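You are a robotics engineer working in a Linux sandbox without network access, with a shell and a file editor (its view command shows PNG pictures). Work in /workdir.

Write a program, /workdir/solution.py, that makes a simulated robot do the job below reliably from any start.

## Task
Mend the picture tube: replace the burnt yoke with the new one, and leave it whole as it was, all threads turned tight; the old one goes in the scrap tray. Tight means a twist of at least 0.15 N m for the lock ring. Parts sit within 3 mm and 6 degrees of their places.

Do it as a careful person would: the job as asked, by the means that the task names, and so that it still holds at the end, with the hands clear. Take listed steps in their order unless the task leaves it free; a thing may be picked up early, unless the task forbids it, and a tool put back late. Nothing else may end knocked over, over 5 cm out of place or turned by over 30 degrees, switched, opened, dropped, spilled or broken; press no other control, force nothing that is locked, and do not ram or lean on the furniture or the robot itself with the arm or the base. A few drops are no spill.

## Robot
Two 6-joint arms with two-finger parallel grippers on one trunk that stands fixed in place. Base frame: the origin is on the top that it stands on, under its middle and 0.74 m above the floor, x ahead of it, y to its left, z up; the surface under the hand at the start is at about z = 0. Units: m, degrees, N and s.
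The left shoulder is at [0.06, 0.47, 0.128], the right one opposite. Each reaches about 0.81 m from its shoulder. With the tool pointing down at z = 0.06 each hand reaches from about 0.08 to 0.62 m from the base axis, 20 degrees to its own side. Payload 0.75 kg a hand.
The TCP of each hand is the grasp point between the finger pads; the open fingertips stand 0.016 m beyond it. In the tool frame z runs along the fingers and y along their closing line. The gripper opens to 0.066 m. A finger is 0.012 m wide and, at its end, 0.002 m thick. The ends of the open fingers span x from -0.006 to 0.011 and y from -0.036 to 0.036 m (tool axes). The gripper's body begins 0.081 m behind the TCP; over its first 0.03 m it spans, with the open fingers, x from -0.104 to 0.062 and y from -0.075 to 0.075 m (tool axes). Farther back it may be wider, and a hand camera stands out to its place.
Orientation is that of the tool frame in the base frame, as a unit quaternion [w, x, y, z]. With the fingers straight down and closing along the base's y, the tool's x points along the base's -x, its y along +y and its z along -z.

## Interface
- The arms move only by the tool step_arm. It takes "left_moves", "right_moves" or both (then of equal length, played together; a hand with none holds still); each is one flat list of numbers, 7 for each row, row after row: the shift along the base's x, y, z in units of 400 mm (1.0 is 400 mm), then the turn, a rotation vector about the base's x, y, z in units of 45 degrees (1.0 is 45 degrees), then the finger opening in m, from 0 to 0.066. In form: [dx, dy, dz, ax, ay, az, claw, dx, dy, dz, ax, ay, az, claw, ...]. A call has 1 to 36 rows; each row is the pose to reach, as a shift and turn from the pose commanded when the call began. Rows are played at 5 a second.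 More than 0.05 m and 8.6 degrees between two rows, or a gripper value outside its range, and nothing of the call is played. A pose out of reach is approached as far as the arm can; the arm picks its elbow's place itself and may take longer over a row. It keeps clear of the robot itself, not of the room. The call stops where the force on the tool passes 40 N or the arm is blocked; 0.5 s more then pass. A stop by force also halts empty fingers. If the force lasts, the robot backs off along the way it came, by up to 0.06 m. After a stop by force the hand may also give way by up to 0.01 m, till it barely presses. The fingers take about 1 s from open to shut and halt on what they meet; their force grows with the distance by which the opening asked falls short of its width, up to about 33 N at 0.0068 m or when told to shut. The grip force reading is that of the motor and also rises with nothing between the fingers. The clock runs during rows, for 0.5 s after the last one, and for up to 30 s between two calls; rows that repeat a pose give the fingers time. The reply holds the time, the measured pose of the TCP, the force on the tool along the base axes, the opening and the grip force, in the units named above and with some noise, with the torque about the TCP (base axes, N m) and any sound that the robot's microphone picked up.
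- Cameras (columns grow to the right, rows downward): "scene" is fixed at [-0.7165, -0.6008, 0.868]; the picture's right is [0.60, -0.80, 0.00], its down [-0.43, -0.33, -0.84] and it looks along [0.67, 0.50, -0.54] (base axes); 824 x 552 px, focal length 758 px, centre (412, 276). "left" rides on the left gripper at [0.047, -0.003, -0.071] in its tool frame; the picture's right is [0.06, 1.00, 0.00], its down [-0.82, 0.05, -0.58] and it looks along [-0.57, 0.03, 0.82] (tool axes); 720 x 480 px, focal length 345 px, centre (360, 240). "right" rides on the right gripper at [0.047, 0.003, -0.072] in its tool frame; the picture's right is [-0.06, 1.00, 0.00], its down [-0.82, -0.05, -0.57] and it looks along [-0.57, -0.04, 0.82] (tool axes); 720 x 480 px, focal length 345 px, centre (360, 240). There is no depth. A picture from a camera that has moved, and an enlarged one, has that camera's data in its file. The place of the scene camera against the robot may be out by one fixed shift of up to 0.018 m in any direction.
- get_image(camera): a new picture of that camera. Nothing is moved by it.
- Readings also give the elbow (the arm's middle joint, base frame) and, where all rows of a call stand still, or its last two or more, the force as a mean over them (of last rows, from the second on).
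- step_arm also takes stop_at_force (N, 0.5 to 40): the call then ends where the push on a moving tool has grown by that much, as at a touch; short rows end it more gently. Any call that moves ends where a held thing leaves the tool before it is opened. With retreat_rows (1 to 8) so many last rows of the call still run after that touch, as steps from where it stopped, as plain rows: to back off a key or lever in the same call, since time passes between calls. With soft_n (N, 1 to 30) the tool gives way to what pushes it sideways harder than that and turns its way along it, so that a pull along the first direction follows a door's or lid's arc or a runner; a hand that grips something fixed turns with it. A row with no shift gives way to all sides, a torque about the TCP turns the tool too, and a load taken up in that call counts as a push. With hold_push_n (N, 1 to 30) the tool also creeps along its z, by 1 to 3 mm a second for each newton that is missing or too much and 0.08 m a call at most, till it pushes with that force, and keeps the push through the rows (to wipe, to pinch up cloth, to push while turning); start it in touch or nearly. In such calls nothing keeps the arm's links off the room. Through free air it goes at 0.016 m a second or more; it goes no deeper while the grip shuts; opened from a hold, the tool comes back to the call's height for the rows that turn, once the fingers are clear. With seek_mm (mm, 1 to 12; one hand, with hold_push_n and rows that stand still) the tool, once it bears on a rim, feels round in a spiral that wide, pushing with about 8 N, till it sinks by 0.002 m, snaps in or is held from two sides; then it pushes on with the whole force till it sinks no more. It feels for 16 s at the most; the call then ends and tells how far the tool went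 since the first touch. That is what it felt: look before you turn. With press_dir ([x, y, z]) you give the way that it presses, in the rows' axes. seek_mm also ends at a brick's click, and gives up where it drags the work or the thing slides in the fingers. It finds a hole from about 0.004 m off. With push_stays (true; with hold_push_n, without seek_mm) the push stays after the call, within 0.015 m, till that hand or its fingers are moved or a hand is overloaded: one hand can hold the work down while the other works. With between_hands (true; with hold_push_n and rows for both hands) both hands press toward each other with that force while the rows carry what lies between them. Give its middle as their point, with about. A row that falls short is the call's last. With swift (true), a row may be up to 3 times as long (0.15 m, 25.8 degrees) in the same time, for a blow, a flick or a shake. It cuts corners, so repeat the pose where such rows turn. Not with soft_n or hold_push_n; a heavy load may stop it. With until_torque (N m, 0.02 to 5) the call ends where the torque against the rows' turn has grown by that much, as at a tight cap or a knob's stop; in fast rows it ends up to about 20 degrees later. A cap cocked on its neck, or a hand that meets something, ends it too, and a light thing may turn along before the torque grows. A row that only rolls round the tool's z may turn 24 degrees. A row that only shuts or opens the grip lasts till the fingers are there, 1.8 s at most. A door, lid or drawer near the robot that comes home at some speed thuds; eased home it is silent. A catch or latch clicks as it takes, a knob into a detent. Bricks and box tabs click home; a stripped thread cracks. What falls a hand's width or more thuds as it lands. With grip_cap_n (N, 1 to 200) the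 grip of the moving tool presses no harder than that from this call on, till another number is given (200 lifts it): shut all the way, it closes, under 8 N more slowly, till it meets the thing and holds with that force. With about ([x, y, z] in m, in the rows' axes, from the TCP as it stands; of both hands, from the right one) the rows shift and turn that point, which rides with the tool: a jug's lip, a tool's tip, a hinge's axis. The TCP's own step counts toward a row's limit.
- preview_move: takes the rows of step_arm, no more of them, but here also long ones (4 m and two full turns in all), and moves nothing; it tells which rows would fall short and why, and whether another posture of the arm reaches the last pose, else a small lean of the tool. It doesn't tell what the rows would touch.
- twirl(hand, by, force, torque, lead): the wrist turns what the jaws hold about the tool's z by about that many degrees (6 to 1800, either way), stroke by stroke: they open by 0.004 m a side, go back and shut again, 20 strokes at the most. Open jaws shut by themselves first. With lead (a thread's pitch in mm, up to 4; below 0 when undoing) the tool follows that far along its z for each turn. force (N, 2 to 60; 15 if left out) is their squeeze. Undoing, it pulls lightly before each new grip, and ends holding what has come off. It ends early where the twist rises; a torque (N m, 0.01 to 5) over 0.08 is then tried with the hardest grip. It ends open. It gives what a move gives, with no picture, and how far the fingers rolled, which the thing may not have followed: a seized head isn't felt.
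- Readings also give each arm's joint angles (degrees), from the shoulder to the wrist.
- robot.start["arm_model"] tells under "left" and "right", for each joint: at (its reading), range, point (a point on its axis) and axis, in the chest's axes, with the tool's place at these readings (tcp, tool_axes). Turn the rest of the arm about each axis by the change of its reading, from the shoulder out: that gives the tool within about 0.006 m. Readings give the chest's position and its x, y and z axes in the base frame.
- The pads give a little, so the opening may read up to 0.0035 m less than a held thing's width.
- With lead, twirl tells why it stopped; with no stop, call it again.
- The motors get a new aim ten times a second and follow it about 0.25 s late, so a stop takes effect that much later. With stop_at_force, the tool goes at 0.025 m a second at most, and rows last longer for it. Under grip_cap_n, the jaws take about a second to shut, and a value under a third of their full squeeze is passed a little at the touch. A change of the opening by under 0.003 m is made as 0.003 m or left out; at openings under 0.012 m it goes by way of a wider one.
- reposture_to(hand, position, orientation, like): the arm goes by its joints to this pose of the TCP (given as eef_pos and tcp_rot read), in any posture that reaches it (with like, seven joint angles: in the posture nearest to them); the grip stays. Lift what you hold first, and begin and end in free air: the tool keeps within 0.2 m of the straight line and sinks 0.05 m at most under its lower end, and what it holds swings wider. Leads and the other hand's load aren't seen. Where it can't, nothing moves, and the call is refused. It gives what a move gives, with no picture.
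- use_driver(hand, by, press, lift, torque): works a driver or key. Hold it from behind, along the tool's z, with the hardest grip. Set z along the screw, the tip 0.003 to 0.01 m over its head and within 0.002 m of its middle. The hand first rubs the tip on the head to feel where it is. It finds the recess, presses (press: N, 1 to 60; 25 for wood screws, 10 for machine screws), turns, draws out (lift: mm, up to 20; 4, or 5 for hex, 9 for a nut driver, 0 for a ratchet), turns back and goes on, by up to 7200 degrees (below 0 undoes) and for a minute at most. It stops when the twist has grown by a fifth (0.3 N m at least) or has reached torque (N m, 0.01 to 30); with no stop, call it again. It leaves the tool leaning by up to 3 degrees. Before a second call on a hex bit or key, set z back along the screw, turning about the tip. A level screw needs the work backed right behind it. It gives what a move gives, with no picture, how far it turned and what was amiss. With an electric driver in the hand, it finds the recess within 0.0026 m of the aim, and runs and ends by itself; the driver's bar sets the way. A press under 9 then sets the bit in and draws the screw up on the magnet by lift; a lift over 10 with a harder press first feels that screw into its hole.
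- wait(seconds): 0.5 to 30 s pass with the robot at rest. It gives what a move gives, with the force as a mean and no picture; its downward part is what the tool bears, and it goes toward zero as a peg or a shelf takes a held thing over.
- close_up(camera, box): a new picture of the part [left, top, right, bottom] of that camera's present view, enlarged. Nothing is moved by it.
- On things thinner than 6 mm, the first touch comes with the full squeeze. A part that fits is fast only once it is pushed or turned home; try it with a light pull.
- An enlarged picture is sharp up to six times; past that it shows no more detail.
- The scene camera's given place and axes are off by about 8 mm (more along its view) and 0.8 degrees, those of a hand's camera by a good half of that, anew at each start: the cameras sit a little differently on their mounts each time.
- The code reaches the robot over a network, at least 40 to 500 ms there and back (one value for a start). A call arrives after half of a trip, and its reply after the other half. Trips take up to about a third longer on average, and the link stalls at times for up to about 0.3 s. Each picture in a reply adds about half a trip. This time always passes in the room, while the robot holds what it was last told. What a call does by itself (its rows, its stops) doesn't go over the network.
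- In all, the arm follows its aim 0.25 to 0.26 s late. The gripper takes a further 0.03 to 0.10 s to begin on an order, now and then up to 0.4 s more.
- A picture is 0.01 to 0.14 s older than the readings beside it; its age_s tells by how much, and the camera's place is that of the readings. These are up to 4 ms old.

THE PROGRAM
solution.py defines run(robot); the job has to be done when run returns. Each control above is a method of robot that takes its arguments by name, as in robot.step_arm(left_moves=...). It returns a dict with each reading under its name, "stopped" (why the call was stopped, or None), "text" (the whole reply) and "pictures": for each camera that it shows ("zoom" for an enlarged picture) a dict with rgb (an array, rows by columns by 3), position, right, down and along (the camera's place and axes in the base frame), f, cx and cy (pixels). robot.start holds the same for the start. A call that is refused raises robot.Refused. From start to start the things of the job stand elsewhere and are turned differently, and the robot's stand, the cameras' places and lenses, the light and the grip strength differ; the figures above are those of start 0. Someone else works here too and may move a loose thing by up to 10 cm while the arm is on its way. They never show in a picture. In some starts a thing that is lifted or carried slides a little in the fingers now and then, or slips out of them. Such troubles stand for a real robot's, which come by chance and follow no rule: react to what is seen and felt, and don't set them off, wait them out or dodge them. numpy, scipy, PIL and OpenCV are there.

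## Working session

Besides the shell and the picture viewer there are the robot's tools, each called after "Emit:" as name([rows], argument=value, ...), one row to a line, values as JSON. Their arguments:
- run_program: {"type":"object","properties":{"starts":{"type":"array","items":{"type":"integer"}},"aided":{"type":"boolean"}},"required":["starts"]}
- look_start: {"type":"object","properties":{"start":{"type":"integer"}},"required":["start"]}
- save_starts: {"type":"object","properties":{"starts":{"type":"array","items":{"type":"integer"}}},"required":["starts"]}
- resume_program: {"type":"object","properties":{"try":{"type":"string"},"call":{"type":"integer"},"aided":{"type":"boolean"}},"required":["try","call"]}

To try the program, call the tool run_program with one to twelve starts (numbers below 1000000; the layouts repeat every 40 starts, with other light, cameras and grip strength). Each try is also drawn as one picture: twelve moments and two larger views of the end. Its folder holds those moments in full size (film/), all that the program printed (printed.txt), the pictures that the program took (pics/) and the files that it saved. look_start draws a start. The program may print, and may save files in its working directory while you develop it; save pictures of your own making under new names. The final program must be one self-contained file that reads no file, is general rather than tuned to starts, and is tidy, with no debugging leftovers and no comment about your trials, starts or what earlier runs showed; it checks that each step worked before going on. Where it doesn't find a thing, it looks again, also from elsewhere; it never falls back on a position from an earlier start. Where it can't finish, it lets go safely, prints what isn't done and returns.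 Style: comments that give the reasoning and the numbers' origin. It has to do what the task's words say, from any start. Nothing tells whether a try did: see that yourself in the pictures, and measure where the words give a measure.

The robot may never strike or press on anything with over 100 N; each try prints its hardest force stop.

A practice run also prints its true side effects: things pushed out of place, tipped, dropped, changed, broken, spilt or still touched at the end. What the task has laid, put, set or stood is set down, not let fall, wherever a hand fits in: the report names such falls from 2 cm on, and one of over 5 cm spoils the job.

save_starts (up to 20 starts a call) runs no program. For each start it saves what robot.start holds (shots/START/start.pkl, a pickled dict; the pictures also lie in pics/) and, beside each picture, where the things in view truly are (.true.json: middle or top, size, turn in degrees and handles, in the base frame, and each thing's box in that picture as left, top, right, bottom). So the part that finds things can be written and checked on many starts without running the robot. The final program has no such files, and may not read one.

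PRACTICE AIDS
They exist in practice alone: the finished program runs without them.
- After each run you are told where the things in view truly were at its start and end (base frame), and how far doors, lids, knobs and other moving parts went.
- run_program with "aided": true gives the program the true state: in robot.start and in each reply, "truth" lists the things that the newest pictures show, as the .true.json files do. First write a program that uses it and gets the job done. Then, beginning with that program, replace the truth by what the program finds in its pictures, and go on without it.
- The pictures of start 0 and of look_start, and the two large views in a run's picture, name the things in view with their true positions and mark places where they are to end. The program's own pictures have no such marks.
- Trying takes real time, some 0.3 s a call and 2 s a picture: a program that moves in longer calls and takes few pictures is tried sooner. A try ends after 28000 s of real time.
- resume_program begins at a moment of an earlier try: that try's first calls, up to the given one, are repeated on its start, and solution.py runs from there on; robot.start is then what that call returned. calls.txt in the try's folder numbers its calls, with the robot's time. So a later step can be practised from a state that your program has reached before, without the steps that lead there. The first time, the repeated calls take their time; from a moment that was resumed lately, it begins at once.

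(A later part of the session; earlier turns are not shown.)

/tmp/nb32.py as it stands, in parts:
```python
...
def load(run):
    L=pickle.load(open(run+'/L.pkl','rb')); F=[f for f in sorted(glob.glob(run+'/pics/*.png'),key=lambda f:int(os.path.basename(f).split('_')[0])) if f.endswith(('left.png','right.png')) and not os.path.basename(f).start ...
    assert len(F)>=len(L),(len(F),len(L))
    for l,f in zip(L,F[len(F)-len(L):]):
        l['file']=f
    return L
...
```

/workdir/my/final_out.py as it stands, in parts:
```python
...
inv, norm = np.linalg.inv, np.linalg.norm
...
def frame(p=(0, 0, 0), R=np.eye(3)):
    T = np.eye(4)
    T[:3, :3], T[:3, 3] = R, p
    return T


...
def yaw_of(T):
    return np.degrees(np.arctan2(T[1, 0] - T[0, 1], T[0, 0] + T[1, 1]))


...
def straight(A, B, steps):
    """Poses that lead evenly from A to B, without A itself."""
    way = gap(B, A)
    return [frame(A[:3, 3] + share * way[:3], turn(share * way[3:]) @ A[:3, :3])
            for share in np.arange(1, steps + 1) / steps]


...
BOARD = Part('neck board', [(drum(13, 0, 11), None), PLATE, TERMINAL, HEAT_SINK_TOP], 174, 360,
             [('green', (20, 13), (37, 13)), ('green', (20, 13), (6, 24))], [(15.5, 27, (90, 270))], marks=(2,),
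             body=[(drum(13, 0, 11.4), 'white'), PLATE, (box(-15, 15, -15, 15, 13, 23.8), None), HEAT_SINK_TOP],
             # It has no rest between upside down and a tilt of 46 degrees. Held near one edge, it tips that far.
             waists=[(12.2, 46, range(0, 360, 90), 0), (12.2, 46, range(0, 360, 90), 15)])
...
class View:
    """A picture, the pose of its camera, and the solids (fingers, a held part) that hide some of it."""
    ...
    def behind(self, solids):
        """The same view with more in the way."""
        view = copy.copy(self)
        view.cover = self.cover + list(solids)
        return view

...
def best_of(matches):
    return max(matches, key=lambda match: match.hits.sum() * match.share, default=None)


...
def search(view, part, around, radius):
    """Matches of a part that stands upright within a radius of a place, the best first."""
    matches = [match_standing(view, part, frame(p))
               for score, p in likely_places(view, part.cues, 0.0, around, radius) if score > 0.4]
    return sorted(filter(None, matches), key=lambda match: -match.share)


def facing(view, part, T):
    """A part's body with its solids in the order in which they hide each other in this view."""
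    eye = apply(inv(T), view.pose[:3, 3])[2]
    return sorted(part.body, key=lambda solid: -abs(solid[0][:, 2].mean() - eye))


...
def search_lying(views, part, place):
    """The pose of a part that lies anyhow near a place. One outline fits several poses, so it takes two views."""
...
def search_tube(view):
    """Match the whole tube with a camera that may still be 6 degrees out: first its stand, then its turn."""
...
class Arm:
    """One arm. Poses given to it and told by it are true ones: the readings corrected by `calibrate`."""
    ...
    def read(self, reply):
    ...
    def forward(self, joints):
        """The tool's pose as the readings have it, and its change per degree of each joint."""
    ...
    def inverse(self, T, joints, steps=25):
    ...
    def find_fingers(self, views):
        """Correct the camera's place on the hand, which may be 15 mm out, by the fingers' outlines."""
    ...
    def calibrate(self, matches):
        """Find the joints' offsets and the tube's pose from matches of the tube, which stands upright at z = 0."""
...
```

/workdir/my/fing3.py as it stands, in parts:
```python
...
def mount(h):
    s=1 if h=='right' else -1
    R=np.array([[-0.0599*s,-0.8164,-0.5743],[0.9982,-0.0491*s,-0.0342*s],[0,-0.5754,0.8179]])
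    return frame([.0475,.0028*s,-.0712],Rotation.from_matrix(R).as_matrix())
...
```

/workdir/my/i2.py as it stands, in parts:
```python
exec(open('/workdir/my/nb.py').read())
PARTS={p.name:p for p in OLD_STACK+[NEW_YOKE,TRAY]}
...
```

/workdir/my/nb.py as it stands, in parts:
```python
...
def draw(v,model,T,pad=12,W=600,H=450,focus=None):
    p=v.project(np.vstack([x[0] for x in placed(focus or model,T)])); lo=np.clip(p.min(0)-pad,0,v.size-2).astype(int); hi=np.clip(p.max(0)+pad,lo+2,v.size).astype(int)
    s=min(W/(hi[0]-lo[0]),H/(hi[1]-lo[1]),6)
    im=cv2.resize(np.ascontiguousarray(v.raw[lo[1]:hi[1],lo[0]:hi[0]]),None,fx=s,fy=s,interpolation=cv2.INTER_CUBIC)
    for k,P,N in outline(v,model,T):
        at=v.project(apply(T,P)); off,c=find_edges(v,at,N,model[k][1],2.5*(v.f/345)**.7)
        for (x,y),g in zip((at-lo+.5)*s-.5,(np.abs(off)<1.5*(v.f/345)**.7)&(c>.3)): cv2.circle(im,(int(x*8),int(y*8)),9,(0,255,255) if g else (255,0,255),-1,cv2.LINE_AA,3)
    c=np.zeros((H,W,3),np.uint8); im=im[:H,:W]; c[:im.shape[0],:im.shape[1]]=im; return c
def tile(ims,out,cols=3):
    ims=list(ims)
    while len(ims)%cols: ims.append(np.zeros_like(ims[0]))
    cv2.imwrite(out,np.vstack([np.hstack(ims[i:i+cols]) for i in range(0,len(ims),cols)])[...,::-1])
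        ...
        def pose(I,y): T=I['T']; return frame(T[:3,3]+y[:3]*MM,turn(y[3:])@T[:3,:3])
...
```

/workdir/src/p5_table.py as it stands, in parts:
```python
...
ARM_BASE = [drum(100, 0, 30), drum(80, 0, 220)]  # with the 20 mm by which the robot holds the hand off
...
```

```bash
cd /workdir; cat > my/sheet.py <<'E'
import sys,glob,os,cv2,json,numpy as np
run,lo,hi=sys.argv[1],int(sys.argv[2]),int(sys.argv[3]); cols=int(sys.argv[4]) if len(sys.argv)>4 else 4
F=[f for f in sorted(glob.glob(run+'/pics/*.png'),key=lambda f:int(os.path.basename(f).split('_')[0])) if lo<=int(os.path.basename(f).split('_')[0])<=hi]
ims=[]
W=1800//cols
for f in F:
    im=cv2.resize(cv2.imread(f),(W,W*2//3),interpolation=cv2.INTER_AREA); j=json.load(open(f[:-4]+'.json'))
    p=j.get('position') or j.get('camera',{}).get('position')
    cv2.putText(im,os.path.basename(f)[:-4]+' '+str(np.round(np.array(p)*1e3).astype(int)),(4,18),0,.55,(0,0,255),2); ims.append(im)
while len(ims)%cols: ims.append(np.zeros_like(ims[0]))
cv2.imwrite('my/a.png',np.vstack([np.hstack(ims[i:i+cols]) for i in range(0,len(ims),cols)]))
E
cat runs/034_start97/pics/587_right.json; python3 my/sheet.py runs/034_start97 535 660 5; cat src/p4_arm.py
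```

```text
{"position": [0.119, -0.0924, 0.2933], "right": [0.1148, 0.993, 0.026], "down": [0.8308, -0.1104, 0.5454], "along": [0.5446, -0.0411, -0.8377], "f": 345.2, "cx": 360.0, "cy": 240.0, "age_s": 0.031}

# ---------------------------------------------------------------- the arms

DOWN = frame(R=np.diag([-1.0, 1.0, -1.0]))  # the tool with its fingers straight down, the camera looking along x
TIPS = 16                                   # mm by which the fingertips stand beyond the TCP
WIDE_OPEN = 0.066
TRAVEL_Z = 0.34                             # a yoke hanging from the fingers then clears the 0.27 m high leaflet
FARTHEST = 0.555                            # from the shoulder, for a hand that points straight down and carries a part
BACKMOST = -0.11                            # the hand goes no farther back: that part of the room is not looked at
JOINTS = [0, 1, 3, 4, 5, 6]                 # the third of the seven listed joints does not move

# A finger, in mm from its inner face in the tool frame: the tip that stands out in the hand's picture,
# the part that adjoins it, and a generous hull of the whole.
FINGER_TIP = [[8.15, 0, 15.8], [8.15, 1.5, 15.8], [-1.8, 0, 15.8], [14.2, 15.1, -14.55], [-12.6, 2.9, -14.55]]
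FINGER_ROOT = [[14.2, 15.1, -14.55], [-12.6, 2.9, -14.55], [12.2, 13, -11.5], [-11.6, 2.9, -11.5],
               [-12.6, 2.9, -25], [14.2, 15.1, -25]]
FINGER = [[8.2, 0, 16], [8.2, 2, 16], [-1.8, 0, 16], [17, 22, -30], [-22, 4, -45], [20, 3, -30],
          [20, 40, -50], [-20, 30, -50]]


def both_fingers(shape, opening):
    return [(np.array(shape) * MM + [0, opening / 2, 0]) * [1, side, 1] for side in (-1, 1)]


def hand(p, heading):
    """The tool pointing down at p. The heading is the way that its camera looks."""
    return upright(p, heading) @ DOWN


def heading_of(T):
    return yaw_of(T @ DOWN)


def leaning(deg):
    """The tool pointing down, but leaning about the fingers' closing line. Above 0 its camera's side is the lower."""
    return DOWN @ frame(R=turn([0, -deg, 0]))


def lean_of(T):
    return tilt_of(T @ DOWN)


def drawn_back(T, mm):
    return T @ frame([0, 0, -mm * MM])


class Arm:
    """One arm. Poses given to it and told by it are true ones: the readings corrected by `calibrate`."""

    def __init__(self, robot, side):
        self.robot, self.side = robot, side
        model = robot.start['arm_model'][side]
        chest = frame(robot.start['chest position'], np.transpose(robot.start['chest axes']))
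        self.points = apply(chest, np.array(model['point'])[JOINTS])
        axes = np.array(model['axis'])[JOINTS] @ chest[:3, :3].T
        self.axes = axes / norm(axes, axis=1, keepdims=True)
        self.zero = np.array(model['at'])[JOINTS]
        self.tool = chest @ frame(model['tcp'], Rotation.from_matrix(np.transpose(model['tool_axes'])).as_matrix())
        # Of the upper arm, the forearm and the hand.
        self.lengths = norm(np.diff([*self.points[[1, 2, 4]], self.tool[:3, 3]], axis=0), axis=1)
        self.offsets, self.shift, self.wobble = np.zeros(6), np.zeros(3), np.eye(4)
        # Friction and weight keep a joint this many degrees behind its aim, when it has moved up or down.
        # These are measured at half reach; `follow` learns them anew all the time.
        self.lag_up = np.array([0.1, -0.1, 0.0, 0.3, 0.45, 0.2])
        self.lag_down = np.array([-0.2, -1.8, -0.8, -0.1, -0.25, -0.3])
        self.read(robot.start)
        self.aim, self.aim_known, self.claw = self.tcp, False, WIDE_OPEN  # what was last commanded
        picture = robot.start['pictures'][side]
        axes = np.column_stack([picture['right'], picture['down'], picture['along']])
        self.mount = inv(self.tcp) @ frame(picture['position'], Rotation.from_matrix(axes).as_matrix())
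        self.tube = None                   # the tube's pose as this arm has it
        self.load, self.held = None, DOWN  # the part in the fingers, and its pose in the tool frame
        self.width = 0                     # the opening with which they took it
        self.balked = False                # it has touched something on its way down to the table

    def read(self, reply):
        w, x, y, z = reply[self.side + '_tcp_rot']
        self.tcp = frame(reply[self.side + '_eef_pos'], Rotation.from_quat([x, y, z, w]).as_matrix())
        # The pose is read more finely than the joint angles are.
        self.joints = self.inverse(self.tcp, np.array(reply[self.side + '_joint angles'])[JOINTS], steps=2)
        self.force = np.array(reply[self.side + '_force'])
        self.torque = np.array(reply[self.side + '_torque'])
        self.opening = reply[self.side + '_gripper_width']
        self.stopped, self.text = reply['stopped'], reply['text']

    # -------- kinematics

    def forward(self, joints):
        """The tool's pose as the readings have it, and its change per degree of each joint."""
        T, axes, points = np.eye(4), [], []
        for point, axis, R in zip(self.points, self.axes, turn(self.axes * (joints - self.zero)[:, None])):
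            axes.append(T[:3, :3] @ axis)
            points.append(apply(T, point))
            T = T @ about(point, R)
        T = T @ self.tool
        return T, np.hstack([np.radians(np.cross(axes, T[:3, 3] - points)), axes]).T

    def inverse(self, T, joints, steps=25):
        for _ in range(steps):
            now, J = self.forward(joints)
            step = np.linalg.lstsq(J, gap(T, now), rcond=1e-5)[0]
            joints = joints + step / max(1, np.abs(step[:5]).max() / 15)
            if np.abs(step).max() < 1e-3:
                break
        return joints

    def pose_at(self, joints):
        return frame(self.shift) @ self.forward(joints + self.offsets)[0]

    def joints_at(self, T, near):
        return self.inverse(frame(-self.shift) @ T, near + self.offsets) - self.offsets

    @property
    def pose(self):
        return self.pose_at(self.joints)

    @property
    def shoulder(self):
        return self.points[1] + self.shift

    def polar(self, p):
        """Distance and direction of a place from the shoulder."""
        dx, dy = p[:2] - self.shoulder[:2]
        return np.hypot(dx, dy), np.degrees(np.arctan2(dy, dx))

    def around(self, radius, direction, z):
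        return np.r_[(self.shoulder + radius * toward(direction))[:2], z]

    def ceiling(self, radius):
        """How high the tool can point down at this distance.

        The elbow stays bent by 18 degrees, and the forearm rises by 29 degrees at most, which keeps
        the wrist 7 degrees from its end.
        """
        upper, fore, tool = self.lengths
        out, up, _ = fore * toward(29)
        by_elbow = np.sqrt(max((np.cos(np.radians(9)) * (upper + fore)) ** 2 - radius ** 2, 0))
        by_wrist = up + np.sqrt(max(upper ** 2 - (radius - out) ** 2, 0))
        return self.shoulder[2] + min(by_elbow, by_wrist) - tool

    def roll_for(self, T):
        """The wrist's roll, clockwise as seen from above, for a tool that points down."""
        return wrap(self.polar(T[:3, 3])[1] - heading_of(T))

    @property
    def roll(self):
        # The left arm counts its turns about the vertical the other way.
        return (self.joints[5] + self.offsets[5]) * np.sign(self.axes[0, 2])

    def elbow_and_wrist(self, T):
        upper, fore, tool = self.lengths
        wrist = apply(T, [0, 0, -tool])
        way, span = wrist - self.shoulder, norm(wrist - self.shoulder)
        along = (upper ** 2 - fore ** 2 + span ** 2) / (2 * span)
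        across = np.cross(way, toward(self.polar(wrist)[1] + 90)) * np.sqrt(max(upper ** 2 - along ** 2, 0))
        return self.shoulder + (way * along + across) / span, wrist

    def reaches(self, T):
        """Within the limits of `ceiling`, and without the wrist going straight or flipping over.

        The wrist rolls 175 degrees each way. Its offset may take 8 of these, and a sideways lean twice its own angle.
        """
        elbow, wrist = self.elbow_and_wrist(T)
        forearm = (wrist - elbow) / norm(wrist - elbow)
        radius, direction = self.polar(wrist)
        return (radius > 0.1 and T[0, 3] > BACKMOST and norm(wrist - self.shoulder) < 0.989 * self.lengths[:2].sum()
                and 25 < np.degrees(np.arccos(forearm @ T[:3, 2])) < 119.5
                and np.cross(forearm, T[:3, 2]) @ toward(direction + 90) > 0
                and abs(self.roll_for(T)) + 2 * max(lean_of(T) - 8, 0) < 166)

    def aloft(self, T):
        """The pose above T in which to travel. Beyond 0.5 m the ceiling is too low for that."""
        radius, direction = self.polar(T[:3, 3])
        radius = min(radius, 0.5)
        return hand(self.around(radius, direction, min(TRAVEL_Z, self.ceiling(radius))), heading_of(T))

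    # -------- moving

    def call(self, control, **arguments):
        try:
            self.read(getattr(self.robot, control)(**arguments))
        except self.robot.Refused as refusal:
            raise Mishap(f'a move was refused ({refusal})')

    def take_aim(self):
        """Rows count from the commanded pose, which no reading tells: command a known one.

        The robot changes that pose by itself at a stop, and wherever it holds the arm clear of its own body.
        """
        self.aim, self.aim_known = self.tcp, True
        x, y, z, w = Rotation.from_matrix(self.aim[:3, :3]).as_quat().tolist()
        with suppress(Mishap):  # refused close to the body; then the measured pose is the best guess
            self.call('reposture_to', hand=self.side, position=self.aim[:3, 3].tolist(), orientation=[w, x, y, z],
                      like=np.insert(self.joints, 2, 0).tolist())

    def play(self, aims, **options):
        """Send commanded poses as rows, in as many calls as it takes, until done or stopped."""
        for first in range(0, len(aims), 36):
            rows = [np.r_[gap(T, self.aim) / [0.4, 0.4, 0.4, 45, 45, 45], self.claw] for T in aims[first:first + 36]]
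            self.call('step_arm', **{self.side + '_moves': np.ravel(rows).tolist()}, **options)
            self.aim = self.tcp if self.stopped else aims[first + len(rows) - 1]
            self.aim_known &= not self.stopped
            if self.load and ('left the tool' in self.text or not self.holds()):
                raise Mishap(f'the {self.load.name} slipped out of the fingers')
            if self.stopped:
                return

    def follow(self, postures, learn=True):
        """Lead the joints through these postures, each aimed ahead by what friction holds it back."""
        if not self.aim_known:
            self.take_aim()
        lag = self.inverse(self.aim, self.joints) - self.joints
        aims, way, mark = [self.aim], np.zeros(6), self.joints
        for joints in postures:
            moving = np.abs(joints - mark) > 0.07  # less than this is the readings' noise
            way = np.where(moving, np.sign(joints - mark), way)
            mark = np.where(moving, joints, mark)
            lag = np.select([way > 0, way < 0], [self.lag_up, self.lag_down], lag)
            aim = self.forward(joints + lag)[0]
            step = gap(aim, aims[-1])  # a row may be 50 mm and 8.6 degrees at most
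            aims += straight(aims[-1], aim, int(max(norm(step[:3]) / 0.045, norm(step[3:]) / 8)) + 1)
        self.play(aims[1:] + aims[-1:])
        if self.stopped:
            raise Mishap(f'the {self.side} arm was stopped ({self.stopped})')
        miss = postures[-1] - self.joints
        log('      follow', len(postures), way.astype(int), 'miss', miss, 'lag', lag, 'F', self.force) if VERBOSE else 0  #DEV
        if np.abs(miss).max() > 7:
            # Far more than friction explains: the arm has held back, to keep clear of the trunk.
            self.aim_known = False
            raise Mishap(f'the {self.side} arm did not get through')
        if learn:
            self.lag_up = np.clip(self.lag_up + 0.55 * miss * (way > 0), -1.5, 2)
            self.lag_down = np.clip(self.lag_down + 0.55 * miss * (way < 0), -3.5, 0.8)

    def relax(self):
        """Stop pressing: with each joint in the middle of its friction, the arm stays put when the fingers open."""
        if not self.aim_known:
            self.take_aim()
        self.play([self.forward(self.joints + (self.lag_up + self.lag_down) / 2)[0]] * 2)

    def line(self, T, step_mm=10, learn=True):
        """Move in a straight line, by step_mm a row. Learn nothing of friction while touching things."""
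        way = gap(T, self.pose)
        postures = [self.joints]
        for between in straight(self.pose, T, max(2, int(max(norm(way[:3]) / (step_mm * MM), norm(way[3:]) / 5)) + 1)):
            postures.append(self.joints_at(between, postures[-1]))
        self.follow(postures[1:], learn)

    def route(self, T, floor, lowest_z, bend):
        """Tool poses that lead from above here to above T, as low as `floor` allows, and what speaks against them.

        Without a bend the way is straight. With one it leads round the shoulder, and makes the change of
        reach late (above 1) or early (below 1).
        """
        (r0, a0), (r1, a1) = self.polar(self.pose[:3, 3]), self.polar(T[:3, 3])
        shares = np.linspace(0, 1, 60)
        if bend:
            radii, directions = r0 + (r1 - r0) * shares ** bend, a0 + (a1 - a0) * shares
        else:
            places = np.linspace(self.pose[:3, 3], T[:3, 3], len(shares))
            radii, directions = np.transpose([self.polar(p) for p in places])
            if radii.min() < min(r0, r1, 0.19) - MM or np.abs(np.diff(directions)).max() > 90:
                return None, np.inf
        radii = np.minimum(radii, FARTHEST)  # a leaning hand gets farther, but only at the ends of the way
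        # The wrist never rolls the way across its end.
        rolls = np.linspace(self.roll + wrap(self.roll_for(self.pose) - self.roll), self.roll_for(T), len(shares))
        poses = [hand(self.around(r, a, 0), a - roll) for r, a, roll in zip(radii, directions, rolls)]
        needs = np.array([max(floor(P), min(self.pose[2, 3], T[2, 3])) for P in poses])
        limits = np.minimum([self.ceiling(radius) for radius in radii], TRAVEL_Z)
        too_low = np.clip(needs - limits, 0, 0.1).sum()
        needs = np.clip(needs, lowest_z, TRAVEL_Z)
        cost = too_low + needs.mean() + 0.015 * (bend not in (0, 1))
        needs[[0, -1]] = np.maximum(needs[[0, -1]], [self.pose[2, 3], T[2, 3]])
        # Climb and sink by no more than 3 to 1. A degree of roll counts as a millimetre.
        along = np.cumsum([0] + [norm(gap(B, A) * [1, 1, 1, MM, MM, MM]) for A, B in zip(poses, poses[1:])])
        heights = np.minimum(np.max(needs - 3 * np.abs(along - along[:, None]), axis=1), limits)
        return [at_height(P, z) for P, z in zip(poses, heights)], cost

    def travel(self, T, floor, lowest_z):
        """Go to T: straight up, across, and straight down. `floor` tells how high the tool must be in each pose."""
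        if not self.reaches(T):
            raise Mishap(f'the {self.side} arm does not reach the place')
        self.take_aim()
        across = min((self.route(T, floor, lowest_z, bend) for bend in (1, 0, 0.4, 2.5)), key=lambda route: route[1])[0]
        path = [self.joints]
        for P in straight(self.pose, across[0], 8) + across[1:] + straight(across[-1], T, 8):
            path.append(self.joints_at(P, path[-1]))
        path = np.array(path)
        poses = [self.forward(joints)[0] for joints in path]
        steps = np.array([gap(B, A) for A, B in zip(poses, poses[1:])])
        # 22 mm and 5.5 degrees a row are a pace at which the soft arm keeps close to its path.
        turns = np.maximum(norm(steps[:, 3:], axis=1), np.abs(np.diff(path[:, 5])) / 2)
        rows = np.r_[0, np.cumsum(np.maximum(norm(steps[:, :3], axis=1) / 0.022, turns / 5.5) + 1e-6)]
        at = np.linspace(0, rows[-1], int(rows[-1]) + 3)[1:]
        self.follow(np.column_stack([np.interp(at, rows, joint) for joint in path.T]))

    def settle(self, T, within_mm=1.0):
        """Correct the last millimetres, in free air."""
        lags = self.lag_up, self.lag_down
        for _ in range(6):
            if self.force[2] > 12:  # friction alone reads as up to 5 N
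                raise Mishap(f'the {self.side} hand has met something')
            miss = gap(T, self.pose)
            if norm(miss[:3] * [1, 1, 0.6]) < within_mm * MM and norm(miss[3:]) < within_mm:
                break
            self.line(T, 4)
        log('    settle', _, mmdeg(gap(T, self.pose)))  #DEV
        if norm(gap(T, self.pose)[:3] * [1, 1, 0.6]) > (within_mm + 3) * MM:
            self.lag_up, self.lag_down, self.aim_known = *lags, False  # what holds it back is not friction
            raise Mishap(f'the {self.side} hand does not get to its place')

    def feel(self, T, step_mm):
        """Go up or down to T in short steps, until something holds the tool back. Tells how many mm are left.

        The soft arm presses with only some 4 N for each millimetre that it stays behind. Friction alone
        reads as up to 5 N on the way down and 9 N on the way up. It may also stall a step or two, till
        its lag is learnt.
        """
        way = np.sign(T[2, 3] - self.pose[2, 3])
        lags, stalls = (self.lag_up, self.lag_down), 0
        while True:
            left = way * (T[2, 3] - self.pose[2, 3]) / MM
            step = min(step_mm, left)
            self.line(raised(T, way * (step - left)), 3)
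            now = way * (T[2, 3] - self.pose[2, 3]) / MM
            log('     feel %.1f->%.1f' % (left, now), mmdeg(gap(T, self.pose))[[0, 1, 3, 4, 5]], 'F', self.force) if VERBOSE else 0  #DEV
            stalls = stalls + 1 if left - now < 0.35 * step else 0
            if now < 1 or stalls > 2 or (left - now < 0.7 * step and -way * self.force[2] > (14 if way > 0 else 8)):
                log('    feel ends %.1f' % now, mmdeg(gap(T, self.pose))[[0, 1, 3, 4, 5]], 'F', self.force)  #DEV
                self.lag_up, self.lag_down = lags  # what a touch has taught is not friction
                return now

    def spin(self, deg, row_deg=20, **options):
        """Roll the wrist, anticlockwise as seen from above. A call's rows cannot tell more than half a turn."""
        while abs(deg) > 0.1:
            now = np.clip(deg, -150, 150)
            angles = np.linspace(0, -now, int(np.ceil(abs(now) / row_deg)) + 1)[1:]
            self.play([self.aim @ upright(yaw=angle) for angle in angles], **options)
            if self.stopped:
                return
            deg -= now

    def grip(self, opening):
        self.claw, self.load = float(opening), None
        self.play([self.aim] * 3)

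    def holds(self):
        """Is the load still held as it was taken? The pads give by 3.5 mm at most."""
        return self.opening > self.width - 4 * MM

    def is_empty(self):
        """No part is thinner than 8 mm."""
        return self.opening < 3 * MM

    def pause(self):
        self.call('wait', seconds=1)

    def heard_a_click(self):
        return any(sound in self.text for sound in ('snap', 'click'))

    # -------- seeing

    def look(self):
        view = View(self.robot.get_image(camera=self.side)['pictures'][self.side])
        view.joints, view.opening = self.joints, self.opening
        return self.place(view)

    def place(self, view):
        """Give a view its pose by what is now known of the arm."""
        tool = self.pose_at(view.joints)
        view.pose = tool @ self.wobble @ self.mount
        view.cover = [apply(tool, finger) for finger in both_fingers(FINGER, view.opening)]
        return view

    def find_fingers(self, views):
        """Correct the camera's place on the hand, which may be 15 mm out, by the fingers' outlines."""
        # Each pixel's brightest value in these views shows the dark fingers on a light ground. Lifting the
        # darkest values wipes out the edges within the fingers.
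        view = copy.copy(views[0])
        view.rgb, view.cover = np.max([view.rgb for view in views], axis=0), []
        view.rgb = np.maximum(view.rgb, 0.3 * np.percentile(view.rgb, 75))
        model = [(p, 'dark') for p in both_fingers(FINGER_TIP, view.opening)]
        model += [(p, None) for p in both_fingers(FINGER_ROOT, view.opening)]
        steps = np.array([-12, -4, 4, 12]) * MM
        best = best_of(Match(view, model, self.pose_at(view.joints) @ frame([x, y, z]), 8, 0.4, (35, 25, 15, 8, 4, 2.5))
                       for x in steps for y in steps for z in steps)
        log('fingers %.2f' % best.share, best.hits, mmdeg(gap(inv(best.pose) @ best.view.pose, self.mount)))  #DEV
        if best.share < 0.8:
            raise Trouble(f'the {self.side} camera does not show the fingers')
        self.mount = inv(best.pose) @ best.view.pose

    def calibrate(self, matches):
        """Find the joints' offsets and the tube's pose from matches of the tube, which stands upright at z = 0."""
        # What is to be expected: joint offsets (degrees), a shift (m), a turn of the camera about the
        # fingertips (degrees), and the error of the tube's place (m) and turn (degrees).
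        spread = np.r_[1.5, 0.6, 0.6, 3, 3, 3, [6 * MM] * 3, [0.3] * 3, 0.05, 0.05, 10]
        guess = matches[0].pose

        def misses(x):
            self.offsets, self.shift, wobble, (dx, dy, yaw) = np.split(x * spread, [6, 9, 12])
            self.wobble = about(np.array([0, 0, TIPS * MM]), turn(wobble))
            self.tube = upright([guess[0, 3] + dx, guess[1, 3] + dy, 0], yaw_of(guess) + yaw)
            pixels = [match.misses(self.tube, self.pose_at(match.view.joints) @ self.wobble @ self.mount)
                      for match in matches]
            return np.r_[np.concatenate(pixels) / 2, x]  # an edge is trusted to 2 pixels

        left = misses(least_squares(misses, np.zeros(len(spread)), loss='soft_l1').x)
        log('calibrate', len(matches), self.offsets, self.shift * 1e3, self.tube[:3, 3] * 1e3, '%.1f' % yaw_of(self.tube), 'px %.2f' % (2 * np.median(np.abs(left))))  #DEV
        return 2 * np.median(np.abs(left))

    def agree_on(self, tube):
        """Shift and turn this arm's frame so that it has the tube where the other arm has it."""
        tool = tube @ inv(self.tube) @ self.pose
        self.offsets[0] += wrap(yaw_of(tube) - yaw_of(self.tube)) * np.sign(self.axes[0, 2])
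        self.shift, self.tube = self.shift + tool[:3, 3] - self.pose[:3, 3], tube
```

View /workdir/my/a.png

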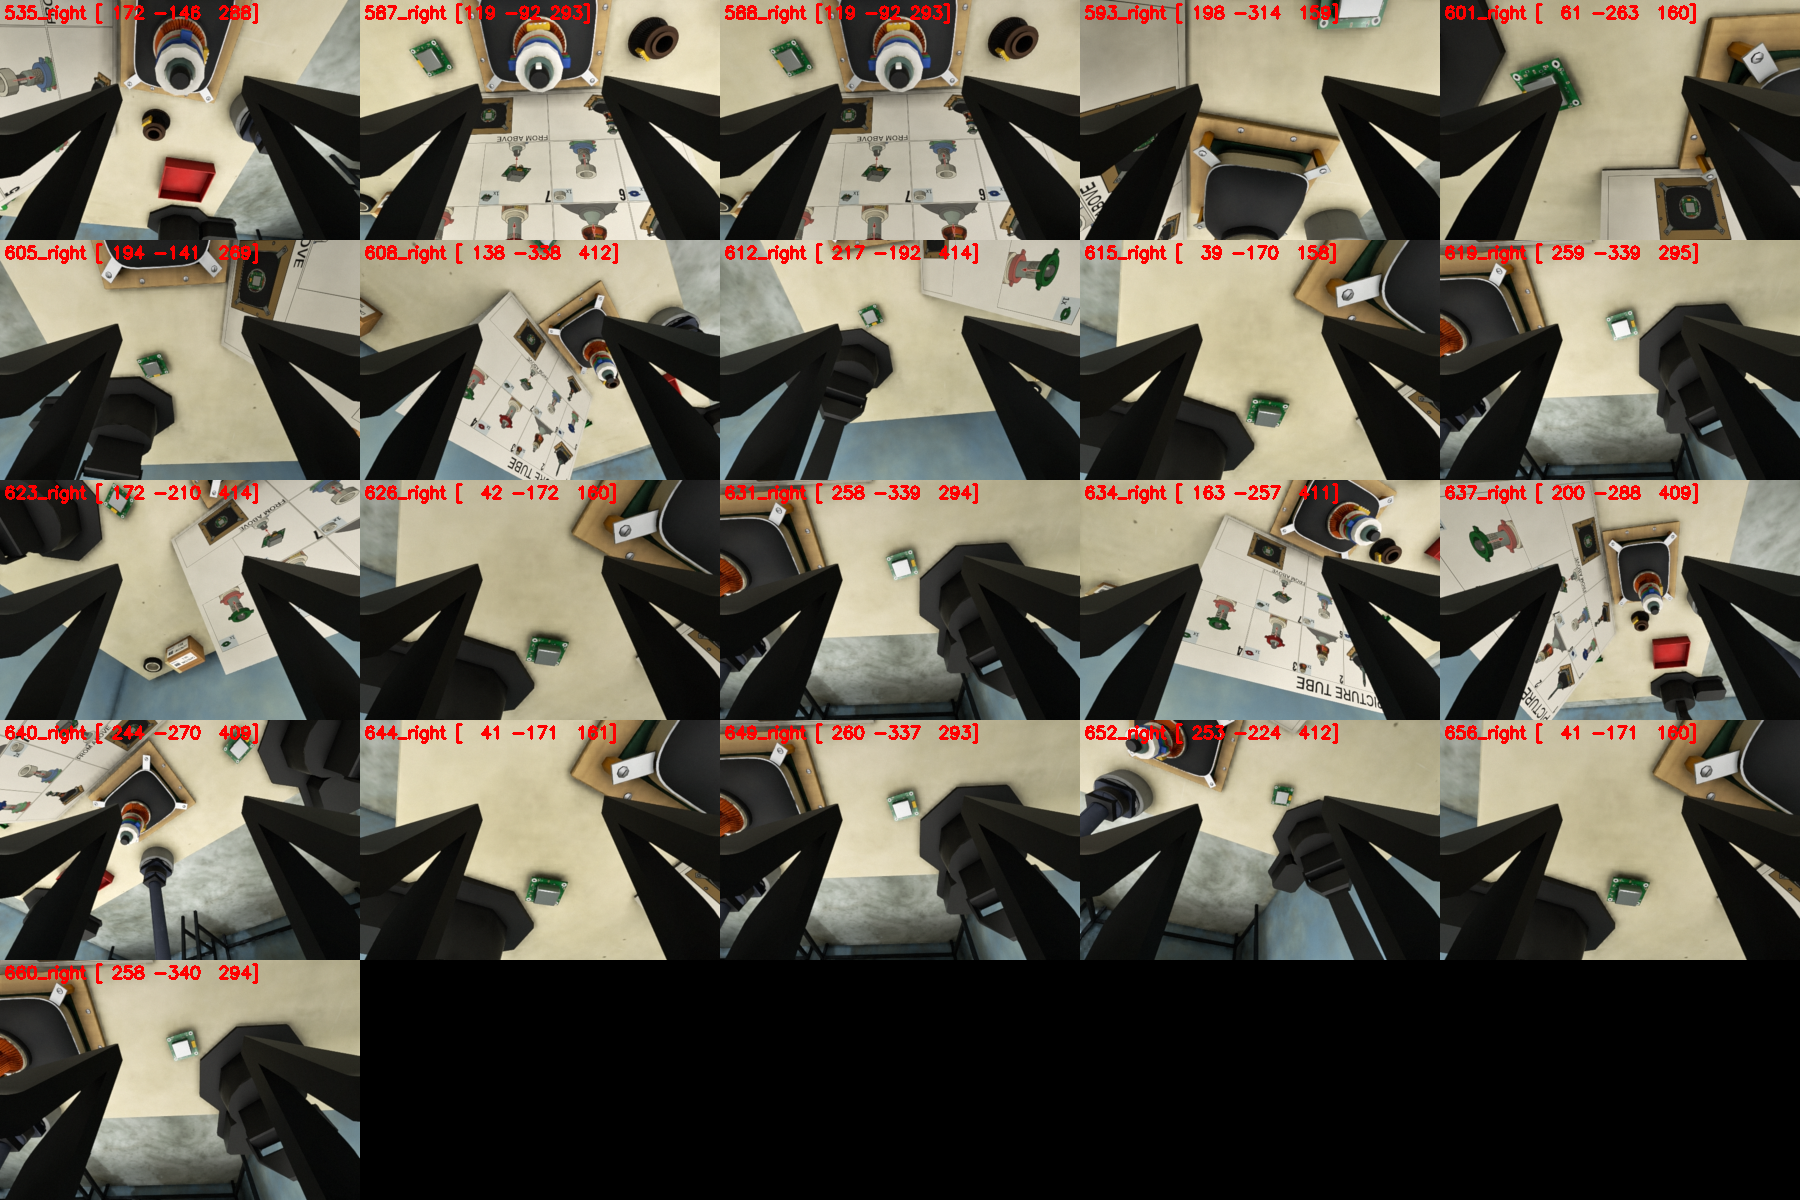

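Emit:
save_starts(starts=[97,116])

```text
shots/97: start.pkl, pics/000_scene.true.json, pics/000_right.true.json, pics/000_left.true.json
shots/116: start.pkl, pics/000_scene.true.json, pics/000_right.true.json, pics/000_left.true.json
```

```bash
cd /workdir; cat src/p2_parts.py; cat src/p1_geom.py | sed -n 1,114p; cat my/resume.py; cat my/resume2.py; cat my/build.sh; cat my/final.py
```

```text
# ---------------------------------------------------------------- the things

# A model is a list of convex solids from the bottom up, each with the tone that sets it off from what is
# behind it (None: it only hides things). Sizes are in mm, measured in pictures. Every part has its foot
# at z = 0 and sits on the tube unturned, the tabs along x and the yellow terminals toward -y.

class Part:
    def __init__(self, name, model, seat, symmetry, cues, grips=(), marks=(), body=None, waists=(), patch=None):
        self.name, self.model, self.symmetry = name, model, symmetry
        self.seat = seat      # height of its foot on the tube
        self.cues = cues      # (tone, circle on the part, circle beside it), each circle as (radius, height)
        self.patch = patch or cues[:1]  # the cue that shows however it lies
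        self.marks = marks    # the solids that tell how it is turned
        self.grips = grips    # (height of the fingertips, width there, headings of the hand), the best first
        self.body = body      # its model without the marks, good for a view from any side
        # For a grip from any side: (height, width, headings, mm off centre). The last serves if it is upside down.
        self.waists = waists
        points = np.vstack([p for p, _ in model]) / MM
        self.height, self.radius = points[:, 2].max(), norm(points[:, :2], axis=1).max()
        self.middle = np.array([0, 0, self.height / 2 * MM])


ANY_HEADING = range(0, 360, 15)
FLATS = range(15, 360, 30)


def magnet_ring(colour, seat):
    model = [(box(17, 24.8, -3.6, 3.6, 2.4, 5.5), colour), (box(-24.8, -17, -3.6, 3.6, 2.4, 5.5), colour),
             (drum(18.9, 0, 8), colour)]
    return Part(colour + ' ring', model, seat, 180, [(colour, (15, 8), (29, 4))], [(3.5, 37, (0, 180))], marks=(0, 1),
                body=model[2:], waists=[(4, 37, ANY_HEADING, 0)])


def yoke(name, base, flange, cues, plastic, winding):
    # The terminal block's top is its only face that shows yellow from every side.
    model = [base, (box(-9.8, 9.8, -25.2, -20.4, 20, 34.9), None), (box(-9.8, 9.8, -25.2, -20.4, 34.9, 35), 'yellow'),
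             (drum(21.5, 35.2, 38), flange[0]), (disc(15, 44), flange[1]), (disc(10.85, 44), 'black')]
    body = [(drum(28, 0, 4.5), plastic), (np.vstack([drum(27.6, 4.5, 9, 26), disc(20.6, 15)]), winding),
            (drum(20.6, 15, 35.2), winding), (drum(21.5, 35.2, 38), plastic), (drum(15, 38, 44), plastic)]
    # By the flange, clear of the terminal block, or else by the collar, which leaves less room for error in height.
    grips = [(31, 43, [*range(60, 121, 15), *range(240, 301, 15)]), (40, 30, ANY_HEADING)]
    return Part(name, model, 85, 360, cues, grips, marks=(2,), body=body,
                waists=[(36, 43, ANY_HEADING, 0), (2, 56, ANY_HEADING, 0)], patch=[(winding, (10, 22), (42, 22))])


BURNT_YOKE = yoke('burnt yoke', (drum(28, 0, 5), 'dark'), ('dark wood', 'light'),
                  [('dark', (17, 38), (42, 10))], 'dark', 'dark')
NEW_YOKE = yoke('new yoke', (drum(27.6, 5, 33, 16), 'copper'), ('light', 'bright'),
                [('copper', (24, 8), (38, 0)), ('black', (6, 44), (15, 44))], 'bright white', 'copper black')
RINGS = [magnet_ring('red', 129), magnet_ring('green', 137), magnet_ring('blue', 145)]
# The lock ring is pale and glossy: lighter than the table in one place and darker in the next.
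PRISM = [(disc(11, 0, 12), 'bright dim'), (drum(17.5, 0, 12, sides=12), 'bright dim grey'),
         (disc(11, 12, 12), 'bright dim')]
LOCK_RING = Part('lock ring', PRISM[1:], 153, 30, [('grey', (14, 12), (27, 6))], [(4.5, 33.5, FLATS)],
                 body=PRISM, waists=[(6, 33.5, FLATS, 0)])
PLATE = (box(-23, 23, -23, 23, 11.4, 13), 'green')
TERMINAL = (box(-5.8, 5.8, -21.9, -16.3, 13, 16.2), 'yellow')
HEAT_SINK_TOP = (box(-13, 13, -11, 15, 23.9, 24), 'light')
BOARD = Part('neck board', [(drum(13, 0, 11), None), PLATE, TERMINAL, HEAT_SINK_TOP], 174, 360,
             [('green', (20, 13), (37, 13)), ('green', (20, 13), (6, 24))], [(15.5, 27, (90, 270))], marks=(2,),
             body=[(drum(13, 0, 11.4), 'white'), PLATE, (box(-15, 15, -15, 15, 13, 23.8), None), HEAT_SINK_TOP],
             # It has no rest between upside down and a tilt of 46 degrees. Held near one edge, it tips that far.
             waists=[(12.2, 46, range(0, 360, 90), 0), (12.2, 46, range(0, 360, 90), 15)])
TRAY = Part('scrap tray', [(box(-64.3, 64.3, -57.6, 57.6, 0, 30), 'red')], None, 180, [('red', (45, 15), (95, 15))])
TRAY_FLOOR = 4
TRAY_SHELL = ([box(-64.3, 64.3, -57.6, 57.6, 0, TRAY_FLOOR)]
              + [box(60 * side, 64.3 * side, -57.6, 57.6, 0, 30) for side in (-1, 1)]
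              + [box(-64.3, 64.3, 53 * side, 57.6 * side, 0, 30) for side in (-1, 1)])

STAND = ([(box(-100, 100, -85.2, 85.2, 0, 10), 'wood')]
         + [(apply(upright([75 * x * MM, 61 * y * MM, 0], 45 * x * y), box(-12, 12, -7, 7, 10, 40)), None)
            for x in (-1, 1) for y in (-1, 1)]
         + [(np.vstack([screen_outline(71.25, 56.2, 5.26, 42), disc(30, 85)]), 'dark')])
NECK_TOP = 184


def neck_above(z):
    """The glass from this height up, with the pin base and its key."""
    return [(np.vstack([drum(10.4, z, 169.6), disc(8, 174)]), None),
            (np.vstack([drum(6.85, 174, 181.7), disc(4.5, NECK_TOP)]), 'black'),
            (box(-1.8, 1.8, -8.5, -6, 174, 180.6), 'white')]


def tube_model(parts, unsure=None):
    """The tube with these parts on it. A part that may not sit right only hides things."""
    model = STAND + [(points, None if part is unsure else tone)
                     for part in parts for points, tone in placed(part.model, raised(np.eye(4), part.seat))]
    return model if BOARD in parts else model + neck_above(max([85] + [p.seat + p.height for p in parts]))


def lowest(part, T):
    return np.vstack(solids(part.body, T))[:, 2].min()


def resting(part, T):
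    """A part turned as in pose T, with its middle over the origin and its lowest point at z = 0."""
    return frame([*-apply(T, part.middle)[:2], -lowest(part, T)]) @ T


def turned_over(part, T):
    return T @ about(part.middle, turn([180, 0, 0]))


REVERSIBLE = [*RINGS, LOCK_RING]  # they look the same upside down
OLD_STACK = [BURNT_YOKE, *RINGS, LOCK_RING, BOARD]
NEW_STACK = [NEW_YOKE, *RINGS, LOCK_RING, BOARD]
TUBE = Part('picture tube', tube_model(OLD_STACK), None, 360,
            [('dark', (45, 55), (135, 0)), ('wood', (84, 10), (135, 0))],
            marks=[k for k, (_, tone) in enumerate(tube_model(OLD_STACK)) if tone == 'yellow'])
import copy
from collections import namedtuple
from contextlib import suppress
from itertools import chain

import cv2
import numpy as np
from scipy.optimize import least_squares
from scipy.spatial import ConvexHull
from scipy.spatial.transform import Rotation

MM = 0.001
inv, norm = np.linalg.inv, np.linalg.norm


class Trouble(Exception):
    """The job cannot go on."""


class Mishap(Trouble):
    """A step went wrong in a way that a fresh look and a new try can mend."""


# ---------------------------------------------------------------- geometry

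def turn(vector_deg):
    return Rotation.from_rotvec(vector_deg, degrees=True).as_matrix()


def turn_of(R):
    return Rotation.from_matrix(R).as_rotvec(degrees=True)


def frame(p=(0, 0, 0), R=np.eye(3)):
    T = np.eye(4)
    T[:3, :3], T[:3, 3] = R, p
    return T


def upright(p=(0, 0, 0), yaw=0):
    return frame(p, turn([0, 0, yaw]))


def raised(T, mm):
    return frame([0, 0, mm * MM]) @ T


def about(point, R):
    return frame(point - R @ point, R)


def apply(T, points):
    return np.asarray(points) @ T[:3, :3].T + T[:3, 3]


def at_height(T, z):
    return frame([T[0, 3], T[1, 3], z], T[:3, :3])


def toward(deg):
    return np.array([np.cos(np.radians(deg)), np.sin(np.radians(deg)), 0])


def yaw_of(T):
    return np.degrees(np.arctan2(T[1, 0] - T[0, 1], T[0, 0] + T[1, 1]))


def tilt_of(T):
    return np.degrees(np.arccos(np.clip(T[2, 2], -1, 1)))


def wrap(deg, period=360):
    return (deg + period / 2) % period - period / 2


def gap(A, B):
    """Shift (m) and turn (degrees) that lead from pose B to pose A."""
    return np.r_[A[:3, 3] - B[:3, 3], turn_of(A[:3, :3] @ B[:3, :3].T)]


def straight(A, B, steps):
    """Poses that lead evenly from A to B, without A itself."""
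    way = gap(B, A)
    return [frame(A[:3, 3] + share * way[:3], turn(share * way[3:]) @ A[:3, :3])
            for share in np.arange(1, steps + 1) / steps]


def disc(radius, z, sides=48):
    a = np.arange(sides) * 2 * np.pi / sides
    return np.column_stack([radius * np.cos(a), radius * np.sin(a), np.full(sides, z)]) * MM


def drum(radius, z0, z1, top_radius=None, sides=48):
    return np.vstack([disc(radius, z0, sides), disc(top_radius or radius, z1, sides)])


def box(x0, x1, y0, y1, z0, z1):
    return np.array([[x, y, z] for x in (x0, x1) for y in (y0, y1) for z in (z0, z1)]) * MM


def screen_outline(a, b, power, z):
    """A superellipse, the shape of the tube's rim."""
    unit = disc(1, 0, 64)[:, :2] / MM
    unit /= np.sum(np.abs(unit) ** power, axis=1, keepdims=True) ** (1 / power)
    return np.column_stack([unit * [a, b], np.full(len(unit), z)]) * MM


def placed(model, T):
    return [(apply(T, points), tone) for points, tone in model]


def solids(model, T):
    return [apply(T, points) for points, _ in model]

import sys,pickle,zlib,base64,os
os.system('bash /workdir/my/build.sh '+' '.join(sys.argv[3:]))
S=pickle.load(open(sys.argv[1]+'/S.pkl','rb'))[int(sys.argv[2])]
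open('/workdir/solution.py','a').write("import zlib,base64\nRESUME=pickle.loads(zlib.decompress(base64.b64decode(%r)))\n"%base64.b64encode(zlib.compress(pickle.dumps(S))))
import sys,pickle,zlib,base64,os
os.system('bash /workdir/my/build.sh '+sys.argv[1])
S=[pickle.load(open('runs/'+a.split('@')[0]+'/S.pkl','rb'))[int(a.split('@')[1])] for a in sys.argv[2:]]
open('/workdir/solution.py','a').write("import zlib,base64\nSTORE=pickle.loads(zlib.decompress(base64.b64decode(%r)))\nRESUME=True\n"%base64.b64encode(zlib.compress(pickle.dumps(S))))
cd /workdir; cat src/p1_geom.py src/p2_parts.py src/p3_vis.py src/p4_arm.py src/p5_table.py src/p6_job.py src/dev.py $1 > solution.py; python3 -m py_compile solution.py
import re,sys
out=[]
for f in 'p0_head p1_geom p2_parts p3_vis p4_arm p5_table p6_job'.split():
    for l in open(f'/workdir/src/{f}.py'):
        if '#DEV' in l: continue
        out.append(l.replace('#FINAL ',''))
open(sys.argv[1],'w').write(''.join(out))
```

```bash
cd /workdir; cat > my/fin.py <<'E'
exec(open('/workdir/my/nb.py').read())
import json
class Fake:
    def __init__(s,n): s.start=pickle.load(open('/workdir/shots/%d/start.pkl'%n,'rb'))
def replay(run,n,side='right'):
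    arm=Arm(Fake(n),side); m0=arm.mount.copy(); V={}
    F=[f for f in sorted(glob.glob(run+'/pics/*_%s.png'%side),key=lambda f:int(os.path.basename(f).split('_')[0]))][1:]
    j0=arm.joints.copy()
    for f in F:
        j=json.load(open(f[:-4]+'.json')); cam=frame(j['position'],Rotation.from_matrix(np.column_stack([j['right'],j['down'],j['along']])).as_matrix())
        tcp=cam@inv(m0); raw=cv2.imread(f)[...,::-1]; v=View(dict(rgb=raw,f=j['f'],cx=360,cy=240)); v.raw=raw
        g=j0.copy(); q=j0
        for P in straight(arm.forward(j0)[0],tcp,20): q=arm.inverse(P,q)
        v.joints,v.opening=q,.066; V[int(os.path.basename(f).split('_')[0])]=arm.place(v)
    K=sorted(V); arm.find_fingers([V[k] for k in K[:6]])
    ms=[m for m in (search_tube(arm.place(V[k])) for k in K[:10]) if m]
    print(len(ms),arm.calibrate(ms),arm.offsets,arm.tube[:3,3])
    return arm,{k:arm.place(v) for k,v in V.items()}
E
cat > my/t1.py <<'E'
exec(open('/workdir/my/fin.py').read())
arm,V=replay('runs/034_start97',97)
pickle.dump({k:(v.pose,v.cover,v.f) for k,v in V.items()},open('my/v97.pkl','wb'))
def log(*a): print(*a)
place=np.array([.135,-.337,0])
ims=[]
for a,b in ((615,619),(626,631)):
    for k in (a,b):
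        m=best_of(search(V[k],BOARD,place,.05)); print(k,m and (m.share,m.hits,m.tried,m.pose[:3,3],yaw_of(m.pose)))
        if m: P=m.pose
        ims.append(draw(V[k],BOARD.model,m.pose if m else P,30,450,400)); ims.append(draw(V[k],facing(V[k],BOARD,P),m.pose if m else P,30,450,400))
    print(search_lying([V[a],V[b]],BOARD,P[:3,3]*[1,1,0]))
    base=[p+arm.shoulder*[1,1,0] for p in ARM_BASE]
    print(search_lying([V[a].behind(base),V[b].behind(base)],BOARD,P[:3,3]*[1,1,0]))
tile(ims,'my/a.png',4)
E
python3 my/t1.py
```

```text
5 0.40095164381383885 [ 0.01  0.29 -0.52 -2.11  1.18 -2.88] [ 0.17 -0.1   0.  ]
615 NoneTraceback (most recent call last):
  File "/workdir/my/t1.py", line 11, in <module>
    ims.append(draw(V[k],BOARD.model,m.pose if m else P,30,450,400)); ims.append(draw(V[k],facing(V[k],BOARD,P),m.pose if m else P,30,450,400))
                                                      ^
NameError: name 'P' is not defined
```

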